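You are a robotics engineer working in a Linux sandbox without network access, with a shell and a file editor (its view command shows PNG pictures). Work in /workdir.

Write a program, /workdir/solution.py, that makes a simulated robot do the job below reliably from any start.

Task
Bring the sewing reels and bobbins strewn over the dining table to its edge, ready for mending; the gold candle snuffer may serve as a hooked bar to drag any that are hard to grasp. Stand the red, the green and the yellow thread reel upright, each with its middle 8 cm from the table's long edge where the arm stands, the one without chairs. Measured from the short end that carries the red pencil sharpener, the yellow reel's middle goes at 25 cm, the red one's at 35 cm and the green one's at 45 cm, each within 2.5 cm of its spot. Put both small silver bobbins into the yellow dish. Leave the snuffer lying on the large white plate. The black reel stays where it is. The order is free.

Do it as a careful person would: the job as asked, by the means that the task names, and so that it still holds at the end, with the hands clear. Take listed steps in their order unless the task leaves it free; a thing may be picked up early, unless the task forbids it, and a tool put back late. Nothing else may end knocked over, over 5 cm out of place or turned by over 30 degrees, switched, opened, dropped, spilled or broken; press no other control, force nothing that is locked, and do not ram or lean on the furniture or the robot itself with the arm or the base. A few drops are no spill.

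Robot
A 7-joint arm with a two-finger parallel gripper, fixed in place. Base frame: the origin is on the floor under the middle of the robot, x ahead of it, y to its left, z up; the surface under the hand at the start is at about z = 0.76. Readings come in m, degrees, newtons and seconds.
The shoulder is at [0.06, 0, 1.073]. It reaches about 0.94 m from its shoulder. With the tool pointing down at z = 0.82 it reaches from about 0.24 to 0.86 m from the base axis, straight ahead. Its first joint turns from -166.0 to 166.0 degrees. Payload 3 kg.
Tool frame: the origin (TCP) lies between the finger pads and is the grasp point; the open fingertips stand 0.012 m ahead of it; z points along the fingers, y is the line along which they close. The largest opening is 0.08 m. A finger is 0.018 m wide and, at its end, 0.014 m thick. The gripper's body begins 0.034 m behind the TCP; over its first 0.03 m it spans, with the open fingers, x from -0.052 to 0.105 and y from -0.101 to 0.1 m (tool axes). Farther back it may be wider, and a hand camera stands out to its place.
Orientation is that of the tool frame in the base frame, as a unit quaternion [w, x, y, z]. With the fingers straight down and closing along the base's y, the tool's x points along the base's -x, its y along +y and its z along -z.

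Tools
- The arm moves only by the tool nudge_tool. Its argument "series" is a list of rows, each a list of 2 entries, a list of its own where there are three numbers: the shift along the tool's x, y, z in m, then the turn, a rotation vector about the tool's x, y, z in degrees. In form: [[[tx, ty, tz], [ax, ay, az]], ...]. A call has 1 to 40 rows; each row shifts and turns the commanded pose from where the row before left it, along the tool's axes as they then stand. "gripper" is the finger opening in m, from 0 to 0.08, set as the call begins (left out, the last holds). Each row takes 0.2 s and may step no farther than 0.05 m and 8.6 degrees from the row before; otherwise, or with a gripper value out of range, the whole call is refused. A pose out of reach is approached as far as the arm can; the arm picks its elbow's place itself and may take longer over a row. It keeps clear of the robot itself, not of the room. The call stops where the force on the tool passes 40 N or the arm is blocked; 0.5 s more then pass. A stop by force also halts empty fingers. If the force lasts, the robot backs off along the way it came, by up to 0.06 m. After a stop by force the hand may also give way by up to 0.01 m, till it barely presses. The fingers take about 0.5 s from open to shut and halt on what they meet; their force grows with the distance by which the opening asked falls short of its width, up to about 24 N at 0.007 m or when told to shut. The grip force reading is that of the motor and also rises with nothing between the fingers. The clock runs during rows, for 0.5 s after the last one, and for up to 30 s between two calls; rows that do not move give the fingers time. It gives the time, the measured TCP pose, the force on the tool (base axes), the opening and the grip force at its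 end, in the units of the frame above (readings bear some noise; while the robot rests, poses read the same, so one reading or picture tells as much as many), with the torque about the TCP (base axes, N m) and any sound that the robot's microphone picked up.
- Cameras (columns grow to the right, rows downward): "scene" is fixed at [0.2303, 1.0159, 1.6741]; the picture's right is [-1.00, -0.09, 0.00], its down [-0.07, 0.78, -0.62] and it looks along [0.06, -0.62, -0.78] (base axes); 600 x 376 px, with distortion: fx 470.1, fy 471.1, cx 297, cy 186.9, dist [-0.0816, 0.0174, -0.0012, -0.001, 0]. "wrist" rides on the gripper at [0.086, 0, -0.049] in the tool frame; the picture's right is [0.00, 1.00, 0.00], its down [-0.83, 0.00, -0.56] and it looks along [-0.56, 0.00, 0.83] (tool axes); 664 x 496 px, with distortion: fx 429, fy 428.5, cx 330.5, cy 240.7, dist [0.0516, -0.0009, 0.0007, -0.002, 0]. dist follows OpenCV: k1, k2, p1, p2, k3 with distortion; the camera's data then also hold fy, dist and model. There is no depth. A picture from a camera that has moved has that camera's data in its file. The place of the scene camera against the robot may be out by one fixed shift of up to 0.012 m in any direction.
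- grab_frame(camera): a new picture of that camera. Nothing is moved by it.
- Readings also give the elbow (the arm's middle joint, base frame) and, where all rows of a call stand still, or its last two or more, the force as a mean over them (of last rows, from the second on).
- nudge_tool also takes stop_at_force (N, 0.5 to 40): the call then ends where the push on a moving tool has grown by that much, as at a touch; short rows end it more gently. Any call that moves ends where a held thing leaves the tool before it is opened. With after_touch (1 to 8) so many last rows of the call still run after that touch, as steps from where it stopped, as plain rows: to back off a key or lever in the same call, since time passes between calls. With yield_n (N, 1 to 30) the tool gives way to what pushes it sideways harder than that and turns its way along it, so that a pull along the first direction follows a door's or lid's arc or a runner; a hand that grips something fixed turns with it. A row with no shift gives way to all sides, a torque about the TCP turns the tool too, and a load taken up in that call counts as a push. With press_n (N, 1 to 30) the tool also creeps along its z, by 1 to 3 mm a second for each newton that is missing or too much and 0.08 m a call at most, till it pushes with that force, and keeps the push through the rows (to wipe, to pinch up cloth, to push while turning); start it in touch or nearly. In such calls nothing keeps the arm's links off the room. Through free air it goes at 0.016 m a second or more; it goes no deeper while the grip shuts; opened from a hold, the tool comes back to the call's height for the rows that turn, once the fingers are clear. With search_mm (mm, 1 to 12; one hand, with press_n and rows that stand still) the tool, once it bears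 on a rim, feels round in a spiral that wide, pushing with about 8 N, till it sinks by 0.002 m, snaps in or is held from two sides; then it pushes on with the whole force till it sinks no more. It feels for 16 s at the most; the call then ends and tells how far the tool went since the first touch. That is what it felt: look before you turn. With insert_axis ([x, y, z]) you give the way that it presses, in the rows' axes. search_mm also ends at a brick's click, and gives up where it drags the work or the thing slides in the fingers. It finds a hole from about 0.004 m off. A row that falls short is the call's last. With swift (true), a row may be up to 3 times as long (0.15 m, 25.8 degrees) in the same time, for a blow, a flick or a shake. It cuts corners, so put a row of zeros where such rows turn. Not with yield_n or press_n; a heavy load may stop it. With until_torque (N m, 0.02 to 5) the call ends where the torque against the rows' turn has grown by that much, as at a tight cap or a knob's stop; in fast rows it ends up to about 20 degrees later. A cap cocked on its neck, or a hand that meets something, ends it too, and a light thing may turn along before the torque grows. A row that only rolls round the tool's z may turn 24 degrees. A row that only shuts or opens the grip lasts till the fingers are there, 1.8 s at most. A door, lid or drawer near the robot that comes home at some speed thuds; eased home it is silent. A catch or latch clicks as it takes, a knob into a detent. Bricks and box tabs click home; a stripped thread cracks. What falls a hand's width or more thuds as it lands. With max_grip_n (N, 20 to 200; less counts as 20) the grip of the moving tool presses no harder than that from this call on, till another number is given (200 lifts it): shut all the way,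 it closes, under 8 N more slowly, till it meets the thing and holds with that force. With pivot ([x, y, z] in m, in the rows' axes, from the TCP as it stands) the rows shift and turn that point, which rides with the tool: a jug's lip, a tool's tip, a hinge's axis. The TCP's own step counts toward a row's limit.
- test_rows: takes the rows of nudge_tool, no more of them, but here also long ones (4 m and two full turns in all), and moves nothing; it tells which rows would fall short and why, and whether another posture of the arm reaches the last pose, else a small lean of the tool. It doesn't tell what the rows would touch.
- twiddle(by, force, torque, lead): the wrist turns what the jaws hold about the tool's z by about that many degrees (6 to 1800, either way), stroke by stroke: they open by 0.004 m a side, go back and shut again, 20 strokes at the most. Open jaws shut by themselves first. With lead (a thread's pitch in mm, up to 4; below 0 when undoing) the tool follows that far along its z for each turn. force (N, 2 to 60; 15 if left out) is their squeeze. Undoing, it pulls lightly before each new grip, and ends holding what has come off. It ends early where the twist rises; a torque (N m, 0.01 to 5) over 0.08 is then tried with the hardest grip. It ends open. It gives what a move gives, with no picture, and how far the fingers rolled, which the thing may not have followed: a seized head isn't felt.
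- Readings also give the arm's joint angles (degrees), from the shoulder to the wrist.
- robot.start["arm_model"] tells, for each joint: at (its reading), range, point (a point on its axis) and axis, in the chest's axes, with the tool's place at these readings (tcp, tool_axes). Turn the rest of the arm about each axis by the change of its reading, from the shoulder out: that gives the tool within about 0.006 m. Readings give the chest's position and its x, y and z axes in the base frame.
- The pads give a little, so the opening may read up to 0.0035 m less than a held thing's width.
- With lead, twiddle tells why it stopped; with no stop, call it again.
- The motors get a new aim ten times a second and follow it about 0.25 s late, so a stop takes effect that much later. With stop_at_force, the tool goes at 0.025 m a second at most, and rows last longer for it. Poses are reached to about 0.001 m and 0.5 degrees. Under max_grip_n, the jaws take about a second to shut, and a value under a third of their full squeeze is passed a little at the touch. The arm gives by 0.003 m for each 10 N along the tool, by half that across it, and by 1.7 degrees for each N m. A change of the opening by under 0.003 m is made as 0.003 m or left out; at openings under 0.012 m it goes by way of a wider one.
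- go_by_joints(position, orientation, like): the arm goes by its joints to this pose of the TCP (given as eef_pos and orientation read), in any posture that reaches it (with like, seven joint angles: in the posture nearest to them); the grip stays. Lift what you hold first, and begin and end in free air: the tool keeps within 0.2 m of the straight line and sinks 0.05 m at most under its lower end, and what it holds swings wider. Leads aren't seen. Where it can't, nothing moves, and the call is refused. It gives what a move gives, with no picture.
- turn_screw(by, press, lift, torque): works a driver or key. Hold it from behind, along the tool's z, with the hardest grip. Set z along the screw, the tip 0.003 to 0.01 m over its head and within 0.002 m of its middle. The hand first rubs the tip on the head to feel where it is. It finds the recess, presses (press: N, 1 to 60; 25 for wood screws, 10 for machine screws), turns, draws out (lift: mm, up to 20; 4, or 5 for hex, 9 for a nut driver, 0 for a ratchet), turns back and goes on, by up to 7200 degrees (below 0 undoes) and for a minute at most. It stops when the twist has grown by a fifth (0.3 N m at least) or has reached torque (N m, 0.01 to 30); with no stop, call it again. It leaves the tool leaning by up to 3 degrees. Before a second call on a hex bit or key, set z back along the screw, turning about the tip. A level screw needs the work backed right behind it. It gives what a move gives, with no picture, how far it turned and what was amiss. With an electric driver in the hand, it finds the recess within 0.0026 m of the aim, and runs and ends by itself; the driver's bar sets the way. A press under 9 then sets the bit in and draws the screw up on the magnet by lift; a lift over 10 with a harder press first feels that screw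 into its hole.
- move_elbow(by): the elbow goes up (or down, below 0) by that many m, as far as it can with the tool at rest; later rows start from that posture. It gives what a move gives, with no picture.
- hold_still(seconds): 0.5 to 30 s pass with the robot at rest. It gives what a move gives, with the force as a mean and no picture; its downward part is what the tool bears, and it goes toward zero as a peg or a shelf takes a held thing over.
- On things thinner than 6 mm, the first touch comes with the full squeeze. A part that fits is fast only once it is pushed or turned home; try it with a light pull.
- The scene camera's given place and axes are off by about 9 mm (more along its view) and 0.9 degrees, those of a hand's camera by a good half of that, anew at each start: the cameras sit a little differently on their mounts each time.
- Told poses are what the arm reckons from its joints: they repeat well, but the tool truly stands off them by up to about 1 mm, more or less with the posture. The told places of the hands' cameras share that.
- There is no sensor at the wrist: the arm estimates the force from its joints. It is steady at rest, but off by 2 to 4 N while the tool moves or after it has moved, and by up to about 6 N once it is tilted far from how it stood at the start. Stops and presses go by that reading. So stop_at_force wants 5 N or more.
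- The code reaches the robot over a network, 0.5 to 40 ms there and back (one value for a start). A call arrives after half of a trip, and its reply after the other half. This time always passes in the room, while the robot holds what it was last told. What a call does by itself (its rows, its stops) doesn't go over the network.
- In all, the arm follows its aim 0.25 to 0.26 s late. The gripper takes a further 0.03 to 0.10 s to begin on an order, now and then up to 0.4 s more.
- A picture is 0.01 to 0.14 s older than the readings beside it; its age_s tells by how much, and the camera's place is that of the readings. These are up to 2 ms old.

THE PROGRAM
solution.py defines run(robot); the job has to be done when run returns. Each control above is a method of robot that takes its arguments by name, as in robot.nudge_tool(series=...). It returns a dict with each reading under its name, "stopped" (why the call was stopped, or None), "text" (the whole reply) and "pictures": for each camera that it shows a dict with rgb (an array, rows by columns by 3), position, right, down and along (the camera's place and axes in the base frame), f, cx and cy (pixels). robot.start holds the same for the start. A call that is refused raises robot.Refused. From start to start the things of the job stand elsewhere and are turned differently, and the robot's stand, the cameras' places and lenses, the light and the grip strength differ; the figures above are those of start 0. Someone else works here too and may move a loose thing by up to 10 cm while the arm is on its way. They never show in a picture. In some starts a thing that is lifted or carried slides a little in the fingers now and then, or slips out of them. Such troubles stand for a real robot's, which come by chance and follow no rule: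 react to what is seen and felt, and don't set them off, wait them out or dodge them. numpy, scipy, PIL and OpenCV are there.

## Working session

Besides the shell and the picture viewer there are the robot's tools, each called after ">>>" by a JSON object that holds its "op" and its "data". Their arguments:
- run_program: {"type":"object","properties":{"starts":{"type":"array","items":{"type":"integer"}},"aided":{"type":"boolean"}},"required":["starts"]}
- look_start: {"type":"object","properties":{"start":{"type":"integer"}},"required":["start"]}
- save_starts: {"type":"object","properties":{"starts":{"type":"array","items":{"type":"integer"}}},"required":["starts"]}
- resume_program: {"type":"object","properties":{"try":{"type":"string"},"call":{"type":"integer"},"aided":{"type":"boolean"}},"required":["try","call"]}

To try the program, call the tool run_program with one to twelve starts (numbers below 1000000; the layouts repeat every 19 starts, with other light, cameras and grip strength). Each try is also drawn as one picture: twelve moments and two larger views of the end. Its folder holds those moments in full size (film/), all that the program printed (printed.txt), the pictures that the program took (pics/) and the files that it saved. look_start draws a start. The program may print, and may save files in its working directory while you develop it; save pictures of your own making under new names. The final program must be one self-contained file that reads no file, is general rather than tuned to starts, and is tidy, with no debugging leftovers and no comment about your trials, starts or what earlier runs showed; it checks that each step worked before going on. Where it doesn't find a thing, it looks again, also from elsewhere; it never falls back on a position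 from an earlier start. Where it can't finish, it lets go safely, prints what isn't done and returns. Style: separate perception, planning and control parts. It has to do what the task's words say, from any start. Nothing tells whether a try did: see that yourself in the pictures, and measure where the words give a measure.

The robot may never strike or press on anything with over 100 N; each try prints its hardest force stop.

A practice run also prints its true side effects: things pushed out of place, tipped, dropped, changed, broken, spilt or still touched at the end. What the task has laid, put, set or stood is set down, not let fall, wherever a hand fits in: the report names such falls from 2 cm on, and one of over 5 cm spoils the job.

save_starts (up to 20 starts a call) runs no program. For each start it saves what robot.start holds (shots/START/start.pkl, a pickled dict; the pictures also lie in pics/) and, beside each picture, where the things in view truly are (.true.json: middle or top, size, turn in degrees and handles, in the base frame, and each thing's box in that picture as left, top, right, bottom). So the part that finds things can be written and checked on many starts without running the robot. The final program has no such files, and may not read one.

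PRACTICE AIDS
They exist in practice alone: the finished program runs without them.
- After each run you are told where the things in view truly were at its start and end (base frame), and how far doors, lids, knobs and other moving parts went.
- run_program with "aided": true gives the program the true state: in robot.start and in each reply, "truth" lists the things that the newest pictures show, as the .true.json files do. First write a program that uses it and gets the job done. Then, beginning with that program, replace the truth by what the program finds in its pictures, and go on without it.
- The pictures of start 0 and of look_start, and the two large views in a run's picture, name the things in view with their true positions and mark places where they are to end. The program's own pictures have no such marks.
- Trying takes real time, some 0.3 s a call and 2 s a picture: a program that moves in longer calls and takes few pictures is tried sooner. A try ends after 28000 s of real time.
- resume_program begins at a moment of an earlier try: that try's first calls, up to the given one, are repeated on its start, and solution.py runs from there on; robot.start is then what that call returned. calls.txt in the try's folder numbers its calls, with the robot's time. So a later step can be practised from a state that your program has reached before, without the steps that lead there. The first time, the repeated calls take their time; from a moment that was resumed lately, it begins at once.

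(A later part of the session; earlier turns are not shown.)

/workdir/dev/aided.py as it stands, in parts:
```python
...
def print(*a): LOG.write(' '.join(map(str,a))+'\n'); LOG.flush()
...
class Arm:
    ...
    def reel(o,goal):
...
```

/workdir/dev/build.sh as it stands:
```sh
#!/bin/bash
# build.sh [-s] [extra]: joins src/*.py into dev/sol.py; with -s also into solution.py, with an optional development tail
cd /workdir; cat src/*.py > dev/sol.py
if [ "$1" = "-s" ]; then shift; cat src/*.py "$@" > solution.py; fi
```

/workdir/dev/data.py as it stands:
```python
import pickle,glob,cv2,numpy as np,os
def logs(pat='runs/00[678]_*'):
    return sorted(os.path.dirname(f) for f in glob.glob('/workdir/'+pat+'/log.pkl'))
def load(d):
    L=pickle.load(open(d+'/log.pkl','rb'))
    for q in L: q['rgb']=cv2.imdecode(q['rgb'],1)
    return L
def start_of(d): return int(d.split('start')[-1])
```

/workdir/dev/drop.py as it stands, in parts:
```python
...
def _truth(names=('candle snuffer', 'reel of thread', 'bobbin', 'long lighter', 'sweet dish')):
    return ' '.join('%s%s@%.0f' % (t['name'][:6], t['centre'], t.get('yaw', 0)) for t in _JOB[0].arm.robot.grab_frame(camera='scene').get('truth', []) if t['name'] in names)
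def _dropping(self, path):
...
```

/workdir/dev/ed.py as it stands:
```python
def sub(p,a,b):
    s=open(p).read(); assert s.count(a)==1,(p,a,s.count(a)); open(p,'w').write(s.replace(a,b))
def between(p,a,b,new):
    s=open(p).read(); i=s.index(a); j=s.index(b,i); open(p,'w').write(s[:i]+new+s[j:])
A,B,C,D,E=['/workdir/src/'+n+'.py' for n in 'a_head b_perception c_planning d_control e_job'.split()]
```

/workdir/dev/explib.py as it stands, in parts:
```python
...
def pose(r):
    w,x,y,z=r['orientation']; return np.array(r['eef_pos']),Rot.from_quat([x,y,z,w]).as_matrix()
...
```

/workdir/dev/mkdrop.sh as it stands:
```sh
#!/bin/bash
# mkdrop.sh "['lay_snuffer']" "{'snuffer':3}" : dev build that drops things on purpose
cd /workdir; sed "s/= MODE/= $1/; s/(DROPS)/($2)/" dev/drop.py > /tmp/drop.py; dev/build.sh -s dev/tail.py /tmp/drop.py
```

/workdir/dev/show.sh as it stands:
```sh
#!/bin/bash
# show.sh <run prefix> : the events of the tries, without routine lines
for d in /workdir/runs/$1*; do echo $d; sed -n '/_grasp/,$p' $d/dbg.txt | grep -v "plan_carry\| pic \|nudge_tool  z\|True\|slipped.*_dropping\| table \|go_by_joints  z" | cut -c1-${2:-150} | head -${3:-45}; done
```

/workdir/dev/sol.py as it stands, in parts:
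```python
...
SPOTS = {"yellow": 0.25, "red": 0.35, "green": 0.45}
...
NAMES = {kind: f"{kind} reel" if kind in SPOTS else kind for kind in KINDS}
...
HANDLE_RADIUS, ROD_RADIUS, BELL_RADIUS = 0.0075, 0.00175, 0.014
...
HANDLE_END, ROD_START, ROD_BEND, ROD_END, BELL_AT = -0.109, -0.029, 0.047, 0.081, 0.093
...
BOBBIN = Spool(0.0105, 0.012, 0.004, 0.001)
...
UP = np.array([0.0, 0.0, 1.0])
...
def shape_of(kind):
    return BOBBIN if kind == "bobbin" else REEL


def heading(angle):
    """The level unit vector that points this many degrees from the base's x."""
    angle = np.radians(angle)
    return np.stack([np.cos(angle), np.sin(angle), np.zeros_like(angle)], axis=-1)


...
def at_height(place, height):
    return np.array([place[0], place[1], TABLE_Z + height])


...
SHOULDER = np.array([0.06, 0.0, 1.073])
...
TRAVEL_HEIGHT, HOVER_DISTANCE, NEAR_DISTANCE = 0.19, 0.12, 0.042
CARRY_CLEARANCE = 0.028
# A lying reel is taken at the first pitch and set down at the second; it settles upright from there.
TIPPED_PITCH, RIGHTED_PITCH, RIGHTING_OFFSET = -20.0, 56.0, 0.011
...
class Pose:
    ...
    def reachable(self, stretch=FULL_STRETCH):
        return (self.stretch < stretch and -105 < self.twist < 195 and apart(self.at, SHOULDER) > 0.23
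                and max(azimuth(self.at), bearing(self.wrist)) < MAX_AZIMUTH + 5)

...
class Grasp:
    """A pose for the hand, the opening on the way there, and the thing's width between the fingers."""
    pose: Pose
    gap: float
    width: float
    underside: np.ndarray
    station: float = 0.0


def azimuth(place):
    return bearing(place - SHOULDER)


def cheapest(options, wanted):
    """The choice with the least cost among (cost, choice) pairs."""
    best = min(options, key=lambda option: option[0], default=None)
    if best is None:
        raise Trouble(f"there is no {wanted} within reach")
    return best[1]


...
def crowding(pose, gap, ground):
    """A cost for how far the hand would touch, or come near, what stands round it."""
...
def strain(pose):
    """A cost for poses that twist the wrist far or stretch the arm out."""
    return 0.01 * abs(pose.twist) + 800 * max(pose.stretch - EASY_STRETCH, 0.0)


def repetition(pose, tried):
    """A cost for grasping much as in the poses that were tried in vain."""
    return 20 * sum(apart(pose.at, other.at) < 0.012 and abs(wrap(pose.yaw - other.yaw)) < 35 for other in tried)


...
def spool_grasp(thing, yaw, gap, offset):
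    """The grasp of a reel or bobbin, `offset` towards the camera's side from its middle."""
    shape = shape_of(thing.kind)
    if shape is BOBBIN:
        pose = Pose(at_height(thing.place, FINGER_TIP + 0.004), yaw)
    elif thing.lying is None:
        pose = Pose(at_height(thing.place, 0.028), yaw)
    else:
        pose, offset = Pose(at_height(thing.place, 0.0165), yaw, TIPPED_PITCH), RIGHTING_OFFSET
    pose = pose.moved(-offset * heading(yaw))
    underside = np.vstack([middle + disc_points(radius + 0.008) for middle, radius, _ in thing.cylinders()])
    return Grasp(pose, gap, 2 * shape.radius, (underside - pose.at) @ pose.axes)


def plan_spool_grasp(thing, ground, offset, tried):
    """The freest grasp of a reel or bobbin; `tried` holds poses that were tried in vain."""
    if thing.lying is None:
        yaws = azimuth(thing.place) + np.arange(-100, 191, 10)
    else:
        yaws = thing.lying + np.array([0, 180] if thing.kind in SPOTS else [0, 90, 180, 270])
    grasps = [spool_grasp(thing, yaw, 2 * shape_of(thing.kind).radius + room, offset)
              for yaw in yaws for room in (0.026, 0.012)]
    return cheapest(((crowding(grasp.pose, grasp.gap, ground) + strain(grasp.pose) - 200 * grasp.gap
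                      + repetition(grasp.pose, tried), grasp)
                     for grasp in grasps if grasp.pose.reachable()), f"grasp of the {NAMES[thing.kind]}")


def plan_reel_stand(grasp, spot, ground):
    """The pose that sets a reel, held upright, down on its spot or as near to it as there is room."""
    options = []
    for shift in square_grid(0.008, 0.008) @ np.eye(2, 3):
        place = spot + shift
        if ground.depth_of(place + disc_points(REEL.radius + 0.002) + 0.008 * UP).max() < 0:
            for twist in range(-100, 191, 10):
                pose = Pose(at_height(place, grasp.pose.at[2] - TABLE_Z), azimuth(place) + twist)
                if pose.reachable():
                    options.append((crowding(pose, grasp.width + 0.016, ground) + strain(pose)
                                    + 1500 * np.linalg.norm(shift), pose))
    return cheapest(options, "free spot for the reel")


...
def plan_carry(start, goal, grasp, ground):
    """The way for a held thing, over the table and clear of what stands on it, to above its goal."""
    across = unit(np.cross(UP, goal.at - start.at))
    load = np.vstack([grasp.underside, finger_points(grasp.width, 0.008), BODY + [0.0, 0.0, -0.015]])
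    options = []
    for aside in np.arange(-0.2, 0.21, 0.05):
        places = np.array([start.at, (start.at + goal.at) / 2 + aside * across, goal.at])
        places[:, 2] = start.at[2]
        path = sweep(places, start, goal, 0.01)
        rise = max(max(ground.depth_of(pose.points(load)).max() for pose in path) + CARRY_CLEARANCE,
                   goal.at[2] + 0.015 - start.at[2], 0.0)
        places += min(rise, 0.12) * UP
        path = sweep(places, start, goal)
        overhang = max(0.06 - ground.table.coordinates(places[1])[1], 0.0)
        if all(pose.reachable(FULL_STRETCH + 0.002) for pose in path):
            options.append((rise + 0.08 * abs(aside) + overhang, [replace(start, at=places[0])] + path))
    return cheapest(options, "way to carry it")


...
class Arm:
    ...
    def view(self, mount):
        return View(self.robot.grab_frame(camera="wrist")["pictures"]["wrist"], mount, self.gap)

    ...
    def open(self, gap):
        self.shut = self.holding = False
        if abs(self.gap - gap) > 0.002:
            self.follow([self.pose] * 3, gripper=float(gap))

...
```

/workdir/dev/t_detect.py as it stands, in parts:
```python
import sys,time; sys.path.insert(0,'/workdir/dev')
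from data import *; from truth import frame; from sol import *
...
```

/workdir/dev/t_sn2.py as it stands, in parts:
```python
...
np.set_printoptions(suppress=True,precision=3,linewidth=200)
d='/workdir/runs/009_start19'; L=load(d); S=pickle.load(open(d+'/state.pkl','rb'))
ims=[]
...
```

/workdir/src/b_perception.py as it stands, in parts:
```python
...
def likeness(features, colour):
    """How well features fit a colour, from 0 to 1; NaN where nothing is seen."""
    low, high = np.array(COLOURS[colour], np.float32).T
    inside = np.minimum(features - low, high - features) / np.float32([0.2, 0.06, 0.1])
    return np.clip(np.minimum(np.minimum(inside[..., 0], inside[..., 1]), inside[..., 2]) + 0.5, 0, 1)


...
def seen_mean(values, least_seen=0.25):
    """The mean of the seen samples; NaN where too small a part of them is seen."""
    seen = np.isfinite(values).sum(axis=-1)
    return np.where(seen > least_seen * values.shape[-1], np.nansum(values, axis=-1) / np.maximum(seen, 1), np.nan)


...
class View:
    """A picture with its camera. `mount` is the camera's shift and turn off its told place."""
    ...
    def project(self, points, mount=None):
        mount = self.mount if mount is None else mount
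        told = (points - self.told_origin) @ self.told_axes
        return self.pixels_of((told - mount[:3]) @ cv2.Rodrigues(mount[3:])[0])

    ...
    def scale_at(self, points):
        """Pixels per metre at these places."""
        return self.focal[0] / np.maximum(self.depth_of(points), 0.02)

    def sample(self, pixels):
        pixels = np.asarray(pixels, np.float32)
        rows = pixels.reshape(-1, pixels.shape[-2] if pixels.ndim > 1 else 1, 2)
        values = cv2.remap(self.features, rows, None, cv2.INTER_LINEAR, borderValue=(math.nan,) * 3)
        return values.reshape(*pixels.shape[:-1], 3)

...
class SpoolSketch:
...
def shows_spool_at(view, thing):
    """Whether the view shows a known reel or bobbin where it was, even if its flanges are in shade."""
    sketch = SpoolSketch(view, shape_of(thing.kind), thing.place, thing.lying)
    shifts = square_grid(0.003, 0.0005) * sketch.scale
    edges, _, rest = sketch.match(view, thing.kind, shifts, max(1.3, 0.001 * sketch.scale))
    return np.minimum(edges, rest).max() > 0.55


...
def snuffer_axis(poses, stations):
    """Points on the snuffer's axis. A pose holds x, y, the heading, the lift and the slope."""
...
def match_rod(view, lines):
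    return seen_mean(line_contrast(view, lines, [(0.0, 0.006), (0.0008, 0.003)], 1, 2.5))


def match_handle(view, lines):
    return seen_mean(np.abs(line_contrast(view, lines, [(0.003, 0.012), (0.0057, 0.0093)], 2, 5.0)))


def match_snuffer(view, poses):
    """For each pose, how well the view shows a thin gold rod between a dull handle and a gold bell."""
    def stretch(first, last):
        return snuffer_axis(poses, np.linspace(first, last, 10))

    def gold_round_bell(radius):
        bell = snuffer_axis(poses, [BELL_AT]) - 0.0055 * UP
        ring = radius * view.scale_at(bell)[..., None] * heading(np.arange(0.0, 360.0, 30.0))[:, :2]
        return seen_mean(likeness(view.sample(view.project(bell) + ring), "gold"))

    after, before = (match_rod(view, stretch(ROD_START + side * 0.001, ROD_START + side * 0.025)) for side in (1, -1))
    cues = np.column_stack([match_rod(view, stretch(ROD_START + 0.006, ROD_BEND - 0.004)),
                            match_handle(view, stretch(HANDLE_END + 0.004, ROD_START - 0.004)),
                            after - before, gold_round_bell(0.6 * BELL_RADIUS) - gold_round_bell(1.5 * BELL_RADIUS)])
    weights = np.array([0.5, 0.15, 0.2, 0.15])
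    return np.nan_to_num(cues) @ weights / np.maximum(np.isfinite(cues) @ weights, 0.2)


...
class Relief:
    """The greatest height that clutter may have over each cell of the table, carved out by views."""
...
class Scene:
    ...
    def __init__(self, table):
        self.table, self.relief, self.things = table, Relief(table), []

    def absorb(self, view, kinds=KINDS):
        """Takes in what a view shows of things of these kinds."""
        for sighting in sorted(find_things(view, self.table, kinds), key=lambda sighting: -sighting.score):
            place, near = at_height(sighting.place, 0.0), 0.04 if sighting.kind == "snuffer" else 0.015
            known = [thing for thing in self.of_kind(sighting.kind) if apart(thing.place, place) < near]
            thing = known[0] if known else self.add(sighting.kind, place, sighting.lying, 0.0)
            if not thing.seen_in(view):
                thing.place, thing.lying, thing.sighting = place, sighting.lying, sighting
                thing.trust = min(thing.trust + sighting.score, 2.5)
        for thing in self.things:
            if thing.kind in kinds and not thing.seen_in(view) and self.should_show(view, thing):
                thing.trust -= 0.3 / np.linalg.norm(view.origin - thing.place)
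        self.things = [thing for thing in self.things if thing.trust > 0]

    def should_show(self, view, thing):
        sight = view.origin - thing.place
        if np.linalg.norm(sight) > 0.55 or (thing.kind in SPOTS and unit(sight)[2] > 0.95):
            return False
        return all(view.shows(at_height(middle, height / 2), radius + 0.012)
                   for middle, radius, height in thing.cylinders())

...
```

```bash
cd /workdir && grep -n "DROP\|TRUTH\|plan_righting\|plan_spool_grasp\| pic " runs/014_start6/dbg.txt | cut -c1-260 | sed -n '14,70p'
```

```text
15:  56.5 pic 13 inspect bobbin[0.525 0.23 ]/2.5(0.95) green[0.408 0.347]/2.5(0.89) yellow[0.494 0.288]/2.5(0.87) red[0.424 0.486]/2.5(0.76)
16:  56.5    plan_spool_grasp Grasp(Pose([0.494 0.288 0.788] yaw34 tw0 p0 r0 st0.439) gap0.052 s0.000) 0.0s
17:  60.4 pic 14 hover bobbin[0.525 0.23 ]/2.5(0.95) green[0.408 0.347]/2.5(0.86) yellow[0.494 0.288]/2.5(0.84)
18:  61.8 pic 15 take bobbin[0.526 0.23 ]/2.5(0.91) yellow[0.495 0.288]/2.5(0.82)
23:  68.0 DROP reel [0.559 0.261 0.831]
25:  70.1 TRUTH reel o[0.594, 0.26, 0.773]@-89 reel o[0.425, 0.485, 0.78]@101 reel o[0.408, 0.347, 0.78]@128 bobbin[0.325, 0.463, 0.766]@-103 sweet [0.317, 0.337, 0.778]@-50 bobbin[0.525, 0.23, 0.766]@166 candle[0.596, 0.549, 0.774]@-142 reel o[0.76, 0.009, 0.
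27:  74.0 pic 16 pursue bobbin[0.525 0.23 ]/2.5(0.95) snuffer[0.592 0.546]@218/2.5(0.66) yellow[0.594 0.26 ]@2/0.9(0.88)
28:  75.4 pic 17 inspect bobbin[0.525 0.23 ]/2.5(0.95) yellow[0.594 0.26 ]@2/1.7(0.85)
29:  75.4    plan_spool_grasp Grasp(Pose([0.583 0.26  0.776] yaw2 tw-24 p-20 r0 st0.454) gap0.052 s0.000) 0.0s
30:  80.1 pic 18 hover yellow[0.594 0.26 ]@2/2.5(0.85)
31:  81.5 pic 19 take bobbin[0.525 0.23 ]/2.5(0.88) yellow[0.594 0.26 ]@2/2.5(0.75)
34:  85.5    plan_righting Pose([0.568 0.218 0.794] yaw-7 tw-30 p56 r0 st0.660) 0.1s
37: 100.7 pic 20 inspect bobbin[0.525 0.23 ]/2.5(0.96) yellow[0.572 0.218]/1.9(0.90)
38: 101.8 pic 21 inspect bobbin[0.525 0.23 ]/2.5(0.96) yellow[0.572 0.218]/2.5(0.90)
39: 101.8    plan_spool_grasp Grasp(Pose([0.572 0.218 0.788] yaw23 tw0 p0 r0 st0.475) gap0.052 s0.000) 0.0s
40: 105.5 pic 22 hover bobbin[0.525 0.23 ]/2.5(0.94) yellow[0.572 0.218]/2.5(0.85)
41: 106.9 pic 23 take bobbin[0.525 0.23 ]/2.5(0.90) yellow[0.573 0.218]/2.5(0.84)
46: 113.1 DROP reel [0.579 0.173 0.831]
48: 115.1 TRUTH reel o[0.575, 0.168, 0.78]@154 reel o[0.425, 0.485, 0.78]@101 reel o[0.408, 0.347, 0.78]@128 bobbin[0.325, 0.463, 0.766]@-103 sweet [0.317, 0.337, 0.778]@-50 bobbin[0.525, 0.23, 0.766]@166 candle[0.596, 0.549, 0.774]@-142 reel o[0.76, 0.009, 0.
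50: 119.0 pic 24 pursue bobbin[0.524 0.23 ]/2.5(0.95) yellow[0.573 0.168]/0.9(0.91)
51: 120.5 pic 25 inspect bobbin[0.525 0.23 ]/2.5(0.96) yellow[0.574 0.168]/1.8(0.90)
52: 120.5    plan_spool_grasp Grasp(Pose([0.574 0.168 0.788] yaw18 tw0 p0 r0 st0.459) gap0.052 s0.000) 0.0s
53: 124.4 pic 26 hover bobbin[0.525 0.23 ]/2.5(0.95) yellow[0.574 0.168]/2.5(0.83)
54: 125.6 pic 27 take bobbin[0.526 0.231]/2.5(0.94) yellow[0.575 0.168]/2.5(0.81)
59: 131.3 DROP reel [0.579 0.147 0.831]
61: 133.4 TRUTH reel o[0.584, 0.147, 0.78]@177 reel o[0.425, 0.485, 0.78]@101 reel o[0.408, 0.347, 0.78]@128 bobbin[0.325, 0.463, 0.766]@-103 sweet [0.317, 0.337, 0.778]@-50 bobbin[0.525, 0.23, 0.766]@166 candle[0.596, 0.549, 0.774]@-142 reel o[0.76, 0.009, 0.
63: 137.3 pic 28 pursue bobbin[0.525 0.23 ]/2.5(0.95) yellow[0.583 0.147]/0.9(0.91)
64: 138.7 pic 29 inspect bobbin[0.525 0.23 ]/2.5(0.95) yellow[0.583 0.147]/1.8(0.91)
65: 138.7    plan_spool_grasp Grasp(Pose([0.583 0.147 0.788] yaw16 tw0 p0 r0 st0.462) gap0.052 s0.000) 0.0s
66: 142.5 pic 30 hover bobbin[0.525 0.23 ]/2.5(0.95) yellow[0.584 0.147]/2.5(0.84)
67: 143.8 pic 31 take yellow[0.584 0.147]/2.5(0.84)
73: 158.4 pic 32 inspect bobbin[0.525 0.231]/2.5(0.95) yellow[0.592 0.084]/1.9(0.91)
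74: 160.7 pic 33 inspect dish[0.317 0.336]/2.5(0.99) bobbin[0.525 0.23 ]/2.5(0.92) bobbin[0.324 0.463]/2.5(0.95) green[0.408 0.347]/2.5(0.90) red[0.424 0.485]/2.5(0.89) snuffer[0.596 0.548]@219/2.5(0.59)
75: 160.7    plan_spool_grasp Grasp(Pose([0.408 0.347 0.788] yaw45 tw0 p0 r0 st0.410) gap0.052 s0.000) 0.0s
76: 164.6 pic 34 hover bobbin[0.324 0.463]/2.5(0.95) green[0.408 0.346]/2.5(0.87) snuffer[0.599 0.551]@218/2.5(0.64)
77: 166.2 pic 35 take green[0.409 0.347]/2.5(0.85)
83: 181.2 pic 36 inspect dish[0.317 0.335]/2.5(0.99) bobbin[0.525 0.23 ]/2.5(0.94) yellow[0.592 0.083]/2.5(0.76) green[0.455 0.23 ]/1.9(0.91)
84: 183.8 pic 37 inspect bobbin[0.324 0.463]/2.5(0.97) red[0.425 0.485]/2.5(0.92) snuffer[0.598 0.55 ]@218/2.5(0.72)
85: 183.8    plan_spool_grasp Grasp(Pose([0.425 0.485 0.788] yaw53 tw0 p0 r0 st0.524) gap0.052 s0.000) 0.0s
86: 188.8 pic 38 hover red[0.425 0.485]/2.5(0.88)
87: 190.4 pic 39 take red[0.426 0.486]/2.5(0.86)
93: 207.8 pic 40 inspect bobbin[0.525 0.231]/2.5(0.95) yellow[0.592 0.084]/2.5(0.89) green[0.455 0.231]/2.5(0.90) red[0.523 0.157]/1.9(0.92)
94: 209.9 pic 41 inspect bobbin[0.525 0.231]/2.5(0.95) yellow[0.592 0.084]/2.5(0.90) red[0.523 0.157]/2.5(0.89)
95: 211.4 pic 42 inspect bobbin[0.525 0.23 ]/2.5(0.94) yellow[0.592 0.083]/2.5(0.89) green[0.455 0.23 ]/2.5(0.90) red[0.523 0.157]/2.5(0.90)
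96: 212.9 pic 43 inspect dish[0.318 0.335]/2.5(0.99) bobbin[0.524 0.23 ]/2.5(0.94) yellow[0.591 0.084]/2.5(0.76) green[0.455 0.23 ]/2.5(0.90) red[0.522 0.157]/2.5(0.88)
```

```bash
cd /workdir && cat > /tmp/ends.py <<'EOF'
import sys; sys.path.insert(0,'/workdir/dev')
from data import *; from sol import *
d='/workdir/runs/014_start6'; L=load(d); st=pickle.load(open(d+'/state.pkl','rb'))
tiles=[]
for i,p in [(14,(0.494,0.288)),(15,(0.495,0.288)),(17,(0.594,0.26)),(18,(0.594,.26)),(19,(0.594,.26)),(22,(0.572,0.218)),(23,(0.573,0.218)),(31,(0.584,.147))]:
    V=View(L[i],st['mount'],L[i]['gap']); P=at_height(p,0.02); c=V.project(P); r=0.035*V.scale_at(P)
    M=np.array([[150/r,0,150-c[0]*150/r],[0,150/r,150-c[1]*150/r]])
    t=cv2.warpAffine(L[i]['rgb'],M,(300,300),flags=cv2.INTER_CUBIC); cv2.putText(t,str(i),(5,20),0,.7,(255,255,255),2); tiles.append(t)
cv2.imwrite('/tmp/ends.png',np.vstack([np.hstack(tiles[:4]),np.hstack(tiles[4:])])[...,::-1])
EOF
python3 /tmp/ends.py; cat runs/014_start6/printed.txt; grep TRUTH runs/014_start6/dbg.txt runs/014_start15/dbg.txt | cut -c1-150; python3 -c "
import json,glob
f=glob.glob('/workdir/shots/6/pics/*scene*.true.json')[0]
t=json.load(open(f))
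t=t if isinstance(t,list) else t
print([x for x in (t if isinstance(t,list) else t.get('things',t)) if 'reel' in str(x)])"
```

```text
Done: the reels stand on their spots, the bobbins are in the dish, the snuffer is on the plate.
runs/014_start6/dbg.txt:  70.1 TRUTH reel o[0.594, 0.26, 0.773]@-89 reel o[0.425, 0.485, 0.78]@101 reel o[0.408, 0.347, 0.78]@128 bobbin[0.325, 0.463,
runs/014_start6/dbg.txt: 115.1 TRUTH reel o[0.575, 0.168, 0.78]@154 reel o[0.425, 0.485, 0.78]@101 reel o[0.408, 0.347, 0.78]@128 bobbin[0.325, 0.463,
runs/014_start6/dbg.txt: 133.4 TRUTH reel o[0.584, 0.147, 0.78]@177 reel o[0.425, 0.485, 0.78]@101 reel o[0.408, 0.347, 0.78]@128 bobbin[0.325, 0.463,
runs/014_start15/dbg.txt:  69.9 TRUTH reel o[0.569, 0.264, 0.78]@-93 reel o[0.648, 0.34, 0.78]@96 reel o[0.421, 0.582, 0.78]@38 bobbin[0.365, 0.445, 0
runs/014_start15/dbg.txt:  88.8 TRUTH reel o[0.609, 0.193, 0.773]@-147 reel o[0.648, 0.34, 0.78]@96 reel o[0.421, 0.582, 0.78]@38 bobbin[0.365, 0.445,
runs/014_start15/dbg.txt: 137.1 TRUTH reel o[0.587, 0.177, 0.78]@-149 reel o[0.648, 0.34, 0.78]@96 reel o[0.421, 0.582, 0.78]@38 bobbin[0.365, 0.445, 
[{'name': 'reel of thread', 'centre': [0.494, 0.288, 0.78], 'size': [0.026, 0.026, 0.04], 'yaw': 4.0, 'tilt': 0, 'foot_top_z': [0.76, 0.8], 'box': [260, 224, 272, 240]}, {'name': 'reel of thread', 'centre': [0.425, 0.485, 0.78], 'size': [0.026, 0.026, 0.04], 'yaw': 101.0, 'tilt': 0, 'foot_top_z': [0.76, 0.8], 'box': [338, 211, 348, 227]}, {'name': 'reel of thread', 'centre': [0.408, 0.347, 0.78], 'size': [0.026, 0.026, 0.04], 'yaw': 128.0, 'tilt': 0, 'foot_top_z': [0.76, 0.8], 'box': [288, 200, 298, 215]}]
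```

View /tmp/ends.png

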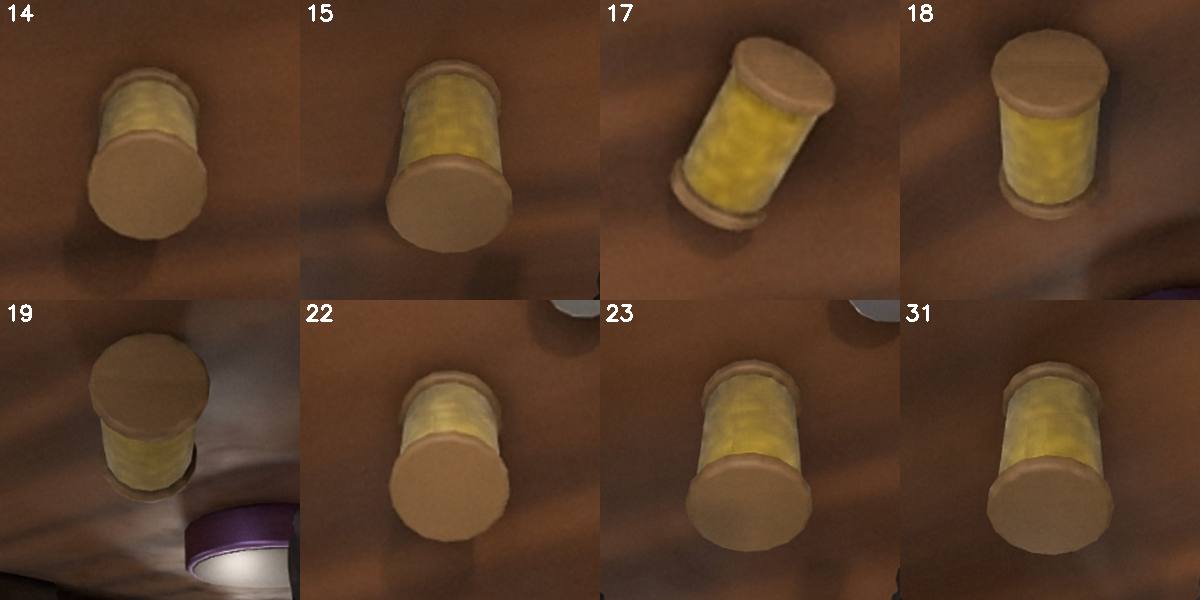

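```bash
cd /workdir && cat > /tmp/e.py <<'EOF'
import sys; sys.path.insert(0,'dev')
from ed import *
sub(B,'''    cues = np.column_stack([match_rod(view, stretch(ROD_START + 0.006, ROD_BEND - 0.004)),
                            match_handle(view, stretch(HANDLE_END + 0.004, ROD_START - 0.004)),
                            after - before, gold_round_bell(0.6 * BELL_RADIUS) - gold_round_bell(1.5 * BELL_RADIUS)])
    weights''','''    rod = match_rod(view, stretch(ROD_START + 0.006, ROD_BEND - 0.004))
    handle = match_handle(view, stretch(HANDLE_END + 0.004, ROD_START - 0.004))
    bell = gold_round_bell(0.6 * BELL_RADIUS) - gold_round_bell(1.5 * BELL_RADIUS)
    cues = np.column_stack([rod, handle, after - before, np.where(np.isfinite(rod), bell, np.nan)])
    weights''')
sub(B,'''        bell = snuffer_axis(poses, [BELL_AT]) - 0.0055 * UP
        ring = radius * view.scale_at(bell)[..., None] * heading(np.arange(0.0, 360.0, 30.0))[:, :2]
        return seen_mean(likeness(view.sample(view.project(bell) + ring), "gold"))''','''        middle = snuffer_axis(poses, [BELL_AT]) - 0.0055 * UP
        ring = radius * view.scale_at(middle)[..., None] * heading(np.arange(0.0, 360.0, 30.0))[:, :2]
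        return seen_mean(likeness(view.sample(view.project(middle) + ring), "gold"))''')
sub(B,"np.minimum(edges, rest).max() > 0.55","np.minimum(edges, rest).max() > 0.62")
# carry clearance per grasp
sub(C,"CARRY_CLEARANCE = 0.028\n","CARRY_CLEARANCE, BOBBIN_CLEARANCE = 0.028, 0.016\n")
sub(C,'''    underside: np.ndarray
    station: float = 0.0
''','''    underside: np.ndarray
    station: float = 0.0
    clearance: float = CARRY_CLEARANCE
''')
sub(C,'''    return Grasp(pose, gap, 2 * shape.radius, (underside - pose.at) @ pose.axes)
''','''    return Grasp(pose, gap, 2 * shape.radius, (underside - pose.at) @ pose.axes,
                 clearance=BOBBIN_CLEARANCE if shape is BOBBIN else CARRY_CLEARANCE)
''')
sub(C,"for pose in path) + CARRY_CLEARANCE,","for pose in path) + grasp.clearance,")
between(C,"def plan_spool_grasp","def plan_reel_stand",'''def plan_spool_grasp(thing, ground, offset, tried):
    """The freest grasp of a reel or bobbin; `tried` holds poses that were tried in vain."""
    if thing.lying is None:
        turns = [(0, azimuth(thing.place) + twist) for twist in range(-100, 191, 10)]
    elif thing.kind in SPOTS:
        turns = [(0, thing.lying), (12, thing.lying + 180)]
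    else:
        turns = [(0, thing.lying + turn) for turn in (0, 90, 180, 270)]
    options = []
    for (cost, yaw), room in product(turns, (0.026, 0.012)):
        grasp = spool_grasp(thing, yaw, 2 * shape_of(thing.kind).radius + room, offset)
        if grasp.pose.reachable():
            options.append((cost + crowding(grasp.pose, grasp.gap, ground) + strain(grasp.pose) - 200 * grasp.gap
                            + repetition(grasp.pose, tried), grasp))
    return cheapest(options, f"grasp of the {NAMES[thing.kind]}")


''')
sub(B,'''        self.table, self.relief, self.things = table, Relief(table), []
''','''        self.table, self.relief, self.things = table, Relief(table), []
        self.stood_at = {}
''')
sub(B,'''                thing.trust = min(thing.trust + sighting.score, 2.5)
''','''                thing.trust = min(thing.trust + sighting.score, 2.5)
                if thing.kind in SPOTS:
                    self.track_foot(thing)
''')
sub(B,'''    def should_show(self''','''    def track_foot(self, reel):
        """Makes a lying reel's heading point to its foot: the end nearer to where it last stood."""
        if reel.lying is None:
            self.stood_at[reel.kind] = reel.place
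        elif heading(reel.lying) @ (reel.place - self.stood_at.get(reel.kind, SHOULDER)) > 0:
            reel.lying += 180

    def should_show(self''')
sub('dev/drop.py',"'%s%s@%.0f' % (t['name'][:6], t['centre'], t.get('yaw', 0))","'%s%s@%.0f/%s' % (t['name'][:4], t['centre'], t.get('yaw', 0), t.get('tilt'))")
EOF
python3 /tmp/e.py && dev/build.sh && python3 dev/t_snuf.py | grep -E "tri|false|miss|check|off" | cut -c1-330
```

```text
('check', 'hover snuffer') 19 score [0.72 0.88 0.96] err [[-10.0, 1.2, 7.6], [-0.3, 0.3, 1.6], [-0.9, 0.0, 1.2]]
('check', 'near snuffer') 19 score [0.73 0.88 0.96] err [[-5.2, 7.2, 14.8], [-0.5, 0.6, 1.9], [-2.2, 0.0, 1.2]]
('false', 'survey') 1 [('_start8', 4, 0.47)]
('miss', 'near snuffer') 1 [('start17', 46, 0.73)]
('off', 'hover snuffer') 19 score [0.02 0.05 0.26] err [[-38.4, -0.0, 20.0], [21.4, 30.2, 35.0], [-13.0, 1.8, 7.2]]
('off', 'near snuffer') 19 score [0.   0.08 0.43] err [[-10.0, 2.4, 40.1], [18.8, 30.0, 42.2], [-11.5, 0.0, 7.4]]
('tri', 'final') 3 score [0.74 0.84 0.86] err [[1.0, 1.4, 3.2], [0.0, 0.3, 0.9], [-0.2, -0.2, 0.5], [15.4, 18.0, 18.0], [-8.6, -6.2, -2.8]]
('tri', 'snuffer view') 19 score [0.69 0.82 0.87] err [[-2.1, 0.0, 2.8], [-0.7, 0.3, 1.6], [-0.7, -0.1, 0.7], [0.0, 0.0, 0.0], [0.0, 0.0, 0.0]]
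```

```bash
cd /workdir && dev/mkdrop.sh "['stand_reels']" "{'reel':2}"
```

```text
(no output)
```

>>> {"op": "run_program", "data": {"starts": [6,15], "aided": true}}

```text
start 6: the program ran to its end; ended at 215 s after 165 calls; force stops 0; side effects: none; picture: runs/015_start6/film.png
truly, at the start (base frame, m): reel of thread middle [0.494, 0.288, 0.78], turned 4.0 degrees; front of the dining table top [0.148, 0.628, 0.76], turned -47.0 degrees; reel of thread middle [0.425, 0.485, 0.78], turned 101.0 degrees; reel of thread middle [0.408, 0.347, 0.78], turned 128.0 degrees; bobbin middle [0.325, 0.463, 0.766], turned -103.0 degrees; sweet dish middle [0.317, 0.337, 0.778], turned -50.0 degrees; bobbin middle [0.525, 0.23, 0.766], turned 166.0 degrees; candle snuffer middle [0.596, 0.549, 0.774], turned -142.0 degrees; side plate middle [0.177, 0.636, 0.77], turned -121.0 degrees
truly, at the end (base frame, m): reel of thread middle [0.592, 0.085, 0.78], turned 61.0 degrees; front of the dining table top [0.148, 0.628, 0.76], turned -47.0 degrees; reel of thread middle [0.523, 0.158, 0.78], turned 65.0 degrees; reel of thread middle [0.463, 0.23, 0.78], turned 112.0 degrees; bobbin middle [0.325, 0.463, 0.766], turned -103.0 degrees; sweet dish middle [0.317, 0.337, 0.778], turned -50.0 degrees; bobbin middle [0.429, 0.23, 0.766], turned 169.0 degrees; candle snuffer middle [0.596, 0.549, 0.774], turned -142.0 degrees; side plate middle [0.177, 0.636, 0.77], turned -121.0 degrees; sponge middle [0.638, 0.43, 0.776]; tin of shoe polish middle [0.719, 0.315, 0.768], turned -47.0 degrees; long lighter middle [0.541, 0.587, 0.77], turned 43.0 degrees; long lighter button middle [0.529, 0.575, 0.784], slid to -0.0 (shut 0.0, open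 0.005); reel of thread middle [0.76, 0.009, 0.78], turned -47.0 degrees
truly, parts that move: tv remote three key slides from 0 (shut) to 2 (open) mm: -0 at the start, -0 to -0 on the way, -0 at the end; tv remote two key slides from 0 (shut) to 2 (open) mm: -0 at the start, -0 to -0 on the way, -0 at the end; tv remote one key slides from 0 (shut) to 2 (open) mm: -0 at the start, -0 to -0 on the way, -0 at the end; calculator equals key slides from 0 (shut) to 2 (open) mm: -0 at the start, -0 to -0 on the way, -0 at the end; calculator back key slides from 0 (shut) to 2 (open) mm: -0 at the start, -0 to -0 on the way, -0 at the end; calculator zero key slides from 0 (shut) to 2 (open) mm: -0 at the start, -0 to -0 on the way, -0 at the end; calculator clear key slides from 0 (shut) to 2 (open) mm: -0 at the start, -0 to -0 on the way, -0 at the end; tv remote channel down key slides from 0 (shut) to 2 (open) mm: -0 at the start, -0 to -0 on the way, -0 at the end
Done: the reels stand on their spots, the bobbins are in the dish, the snuffer is on the plate.

start 15: the program ran to its end; ended at 242 s after 185 calls; force stops 0; side effects: none; picture: runs/015_start15/film.png
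truly, at the start (base frame, m): reel of thread middle [0.559, 0.285, 0.78], turned -90.0 degrees; front of the dining table top [0.144, 0.68, 0.76], turned -44.0 degrees; reel of thread middle [0.648, 0.34, 0.78], turned 96.0 degrees; reel of thread middle [0.421, 0.582, 0.78], turned 38.0 degrees; bobbin middle [0.365, 0.445, 0.766], turned 171.0 degrees; sweet dish middle [0.41, 0.365, 0.778], turned -157.0 degrees; bobbin middle [0.748, 0.159, 0.766], turned 138.0 degrees; candle snuffer middle [0.605, 0.611, 0.774], turned 46.0 degrees; side plate middle [0.149, 0.666, 0.77], turned -156.0 degrees; reel of thread middle [0.785, 0.091, 0.78], turned -44.0 degrees; tin of shoe polish middle [0.729, 0.394, 0.768], turned -44.0 degrees
truly, at the end (base frame, m): reel of thread middle [0.615, 0.157, 0.78], turned 48.0 degrees; front of the dining table top [0.144, 0.68, 0.76], turned -44.0 degrees; reel of thread middle [0.542, 0.227, 0.78], turned 92.0 degrees; reel of thread middle [0.47, 0.296, 0.78], turned 16.0 degrees; bobbin middle [0.365, 0.445, 0.766], turned 171.0 degrees; sweet dish middle [0.41, 0.365, 0.778], turned -157.0 degrees; bobbin middle [0.748, 0.159, 0.766], turned 138.0 degrees; candle snuffer middle [0.605, 0.611, 0.774], turned 46.0 degrees; side plate middle [0.149, 0.666, 0.77], turned -156.0 degrees; sponge middle [0.642, 0.505, 0.776]; tin of shoe polish middle [0.729, 0.394, 0.768], turned -44.0 degrees; long lighter middle [0.538, 0.657, 0.77], turned 46.0 degrees; long lighter button middle [0.526, 0.645, 0.784], slid to -0.0 (shut 0.0, open 0.005)
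truly, parts that move: tv remote channel down key slides from 0 (shut) to 2 (open) mm: -0 at the start, -0 to -0 on the way, -0 at the end; tv remote three key slides from 0 (shut) to 2 (open) mm: -0 at the start, -0 to -0 on the way, -0 at the end; tv remote two key slides from 0 (shut) to 2 (open) mm: -0 at the start, -0 to -0 on the way, -0 at the end; tv remote one key slides from 0 (shut) to 2 (open) mm: -0 at the start, -0 to -0 on the way, -0 at the end; calculator equals key slides from 0 (shut) to 2 (open) mm: -0 at the start, -0 to -0 on the way, -0 at the end; calculator back key slides from 0 (shut) to 2 (open) mm: -0 at the start, -0 to -0 on the way, -0 at the end; calculator zero key slides from 0 (shut) to 2 (open) mm: -0 at the start, -0 to -0 on the way, -0 at the end; calculator clear key slides from 0 (shut) to 2 (open) mm: -0 at the start, -0 to -0 on the way, -0 at the end
Done: the reels stand on their spots, the bobbins are in the dish, the snuffer is on the plate.
```

```bash
cd /workdir && dev/show.sh 015 140 30; dev/mkdrop.sh "['lay_snuffer']" "{'snuffer':3}"
```

```text
/workdir/runs/015_start15
  58.3    plan_spool_grasp Grasp(Pose([0.559 0.285 0.788] yaw30 tw0 p0 r0 st0.492) gap0.052 s0.000) 0.0s
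  63.6    shows_spool_at False 0.0s
  68.5    plan_spool_grasp Grasp(Pose([0.488 0.287 0.788] yaw34 tw0 p0 r0 st0.434) gap0.052 s0.000) 0.0s
  77.7    plan_reel_stand Pose([0.614 0.157 0.788] yaw16 tw0 p0 r0 st0.493) 0.0s
  79.9 DROP reel [0.519 0.254 0.831]
  81.9 TRUTH reel[0.536, 0.217, 0.773]@-160/90 reel[0.648, 0.34, 0.78]@96/0 reel[0.421, 0.582, 0.78]@38/0 bobb[0.365, 0.445, 0.766]@171/0 sw
  87.5    plan_spool_grasp Grasp(Pose([0.539 0.205 0.776] yaw106 tw83 p-20 r0 st0.440) gap0.052 s0.000) 0.0s
  99.4    plan_righting Pose([0.499 0.245 0.794] yaw29 tw0 p56 r0 st0.634) 0.0s
 109.0       nudge_tool touch z0.7944 goal0.7861 gap 0.0246 j3 -5.6
 118.3    plan_spool_grasp Grasp(Pose([0.503 0.252 0.788] yaw30 tw0 p0 r0 st0.429) gap0.052 s0.000) 0.0s
 127.5    plan_reel_stand Pose([0.614 0.157 0.788] yaw16 tw0 p0 r0 st0.493) 0.0s
 129.7 DROP reel [0.54  0.221 0.831]
 131.8 TRUTH reel[0.559, 0.173, 0.773]@-160/90 reel[0.648, 0.34, 0.78]@96/0 reel[0.421, 0.582, 0.78]@38/0 bobb[0.365, 0.445, 0.766]@171/0 sw
 137.3    plan_spool_grasp Grasp(Pose([0.563 0.161 0.776] yaw110 tw92 p-20 r0 st0.458) gap0.052 s0.000) 0.0s
 149.3    plan_righting Pose([0.564 0.183 0.794] yaw-10 tw-30 p56 r0 st0.644) 0.0s
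 160.8       nudge_tool touch z0.7952 goal0.7861 gap 0.0244 j3 -10.2
 169.6    plan_spool_grasp Grasp(Pose([0.571 0.181 0.788] yaw19 tw0 p0 r0 st0.460) gap0.052 s0.000) 0.0s
 178.5    plan_reel_stand Pose([0.614 0.157 0.788] yaw16 tw0 p0 r0 st0.493) 0.0s
 183.1       nudge_tool touch z0.7875 goal0.7800 gap 0.023 j3 -0.5
 191.4    plan_spool_grasp Grasp(Pose([0.421 0.581 0.788] yaw58 tw0 p0 r0 st0.600) gap0.052 s0.000) 0.0s
 201.1    plan_reel_stand Pose([0.47  0.296 0.788] yaw36 tw0 p0 r0 st0.424) 0.0s
 208.7       nudge_tool touch z0.7878 goal0.7800 gap 0.0226 j3 -4.1
 216.9    plan_spool_grasp Grasp(Pose([0.648 0.339 0.788] yaw30 tw0 p0 r0 st0.595) gap0.052 s0.000) 0.0s
 226.1    plan_reel_stand Pose([0.542 0.226 0.788] yaw25 tw0 p0 r0 st0.451) 0.0s
 231.6       nudge_tool touch z0.7872 goal0.7800 gap 0.0228 j3 -0.3
 242.1 end dish[0.41  0.364]/2.5 bobbin[0.364 0.444]/2.5 snuffer[0.603 0.609]@46/2.2 plate[0.15  0.665]/2.5 bobbin[0.747 0.159]/2.5 yellow[0
/workdir/runs/015_start6
  52.6    plan_spool_grasp Grasp(Pose([0.493 0.288 0.788] yaw34 tw0 p0 r0 st0.439) gap0.052 s0.000) 0.0s
  61.7    plan_reel_stand Pose([0.592 0.084 0.788] yaw9 tw0 p0 r0 st0.457) 0.0s
  64.0 DROP reel [0.558 0.261 0.831]
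  66.0 TRUTH reel[0.567, 0.26, 0.78]@2/0 reel[0.425, 0.485, 0.78]@101/0 reel[0.408, 0.347, 0.78]@128/0 bobb[0.325, 0.463, 0.766]@-103/0 swee
  71.2    plan_spool_grasp Grasp(Pose([0.566 0.261 0.788] yaw27 tw0 p0 r0 st0.487) gap0.052 s0.000) 0.0s
  80.1    plan_reel_stand Pose([0.592 0.084 0.788] yaw9 tw0 p0 r0 st0.457) 0.0s
  82.2 DROP reel [0.572 0.217 0.831]
  84.3 TRUTH reel[0.547, 0.251, 0.773]@37/90 reel[0.425, 0.485, 0.78]@101/0 reel[0.408, 0.347, 0.78]@128/0 bobb[0.325, 0.463, 0.766]@-103/0 
  89.7    plan_spool_grasp Grasp(Pose([0.539 0.261 0.776] yaw306 tw-83 p-20 r0 st0.463) gap0.038 s0.000) 0.0s
 100.2       nudge_tool touch z0.7821 goal0.7765 gap 0.0381 j3 -25.2
 101.2       nudge_tool touch z0.7819 goal0.7765 gap 0.0381 j3 -25.2
 102.2       nudge_tool touch z0.7819 goal0.7765 gap 0.0381 j3 -25.2
 108.9    plan_spool_grasp Grasp(Pose([0.539 0.261 0.776] yaw306 tw-83 p-20 r0 st0.463) gap0.038 s0.000) 0.0s
 120.4    plan_righting Pose([0.506 0.284 0.794] yaw32 tw0 p56 r0 st0.659) 0.0s
 130.2       nudge_tool touch z0.7961 goal0.7861 gap 0.0245 j3 7.4
 139.5    plan_spool_grasp Grasp(Pose([0.508 0.288 0.788] yaw33 tw0 p0 r0 st0.451) gap0.052 s0.000) 0.0s
 148.6    plan_reel_stand Pose([0.592 0.084 0.788] yaw9 tw0 p0 r0 st0.457) 0.0s
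 154.4       nudge_tool touch z0.7873 goal0.7800 gap 0.0227 j3 -5.7
 163.0    plan_spool_grasp Grasp(Pose([0.408 0.346 0.788] yaw45 tw0 p0 r0 st0.410) gap0.052 s0.000) 0.0s
 173.0    plan_reel_stand Pose([0.463 0.23  0.788] yaw30 tw0 p0 r0 st0.383) 0.0s
 178.4       nudge_tool touch z0.7873 goal0.7800 gap 0.0227 j3 -2.9
 186.9    plan_spool_grasp Grasp(Pose([0.424 0.485 0.788] yaw53 tw0 p0 r0 st0.524) gap0.052 s0.000) 0.0s
 196.4    plan_reel_stand Pose([0.523 0.157 0.788] yaw19 tw0 p0 r0 st0.408) 0.0s
 203.2       nudge_tool touch z0.7873 goal0.7800 gap 0.0222 j3 -7.4
 215.0 end dish[0.317 0.335]/2.5 bobbin[0.324 0.463]/2.5 snuffer[0.597 0.55 ]@218/2.5 plate[0.176 0.636]/2.5 bobbin[0.427 0.231]/2.5 yellow[
```

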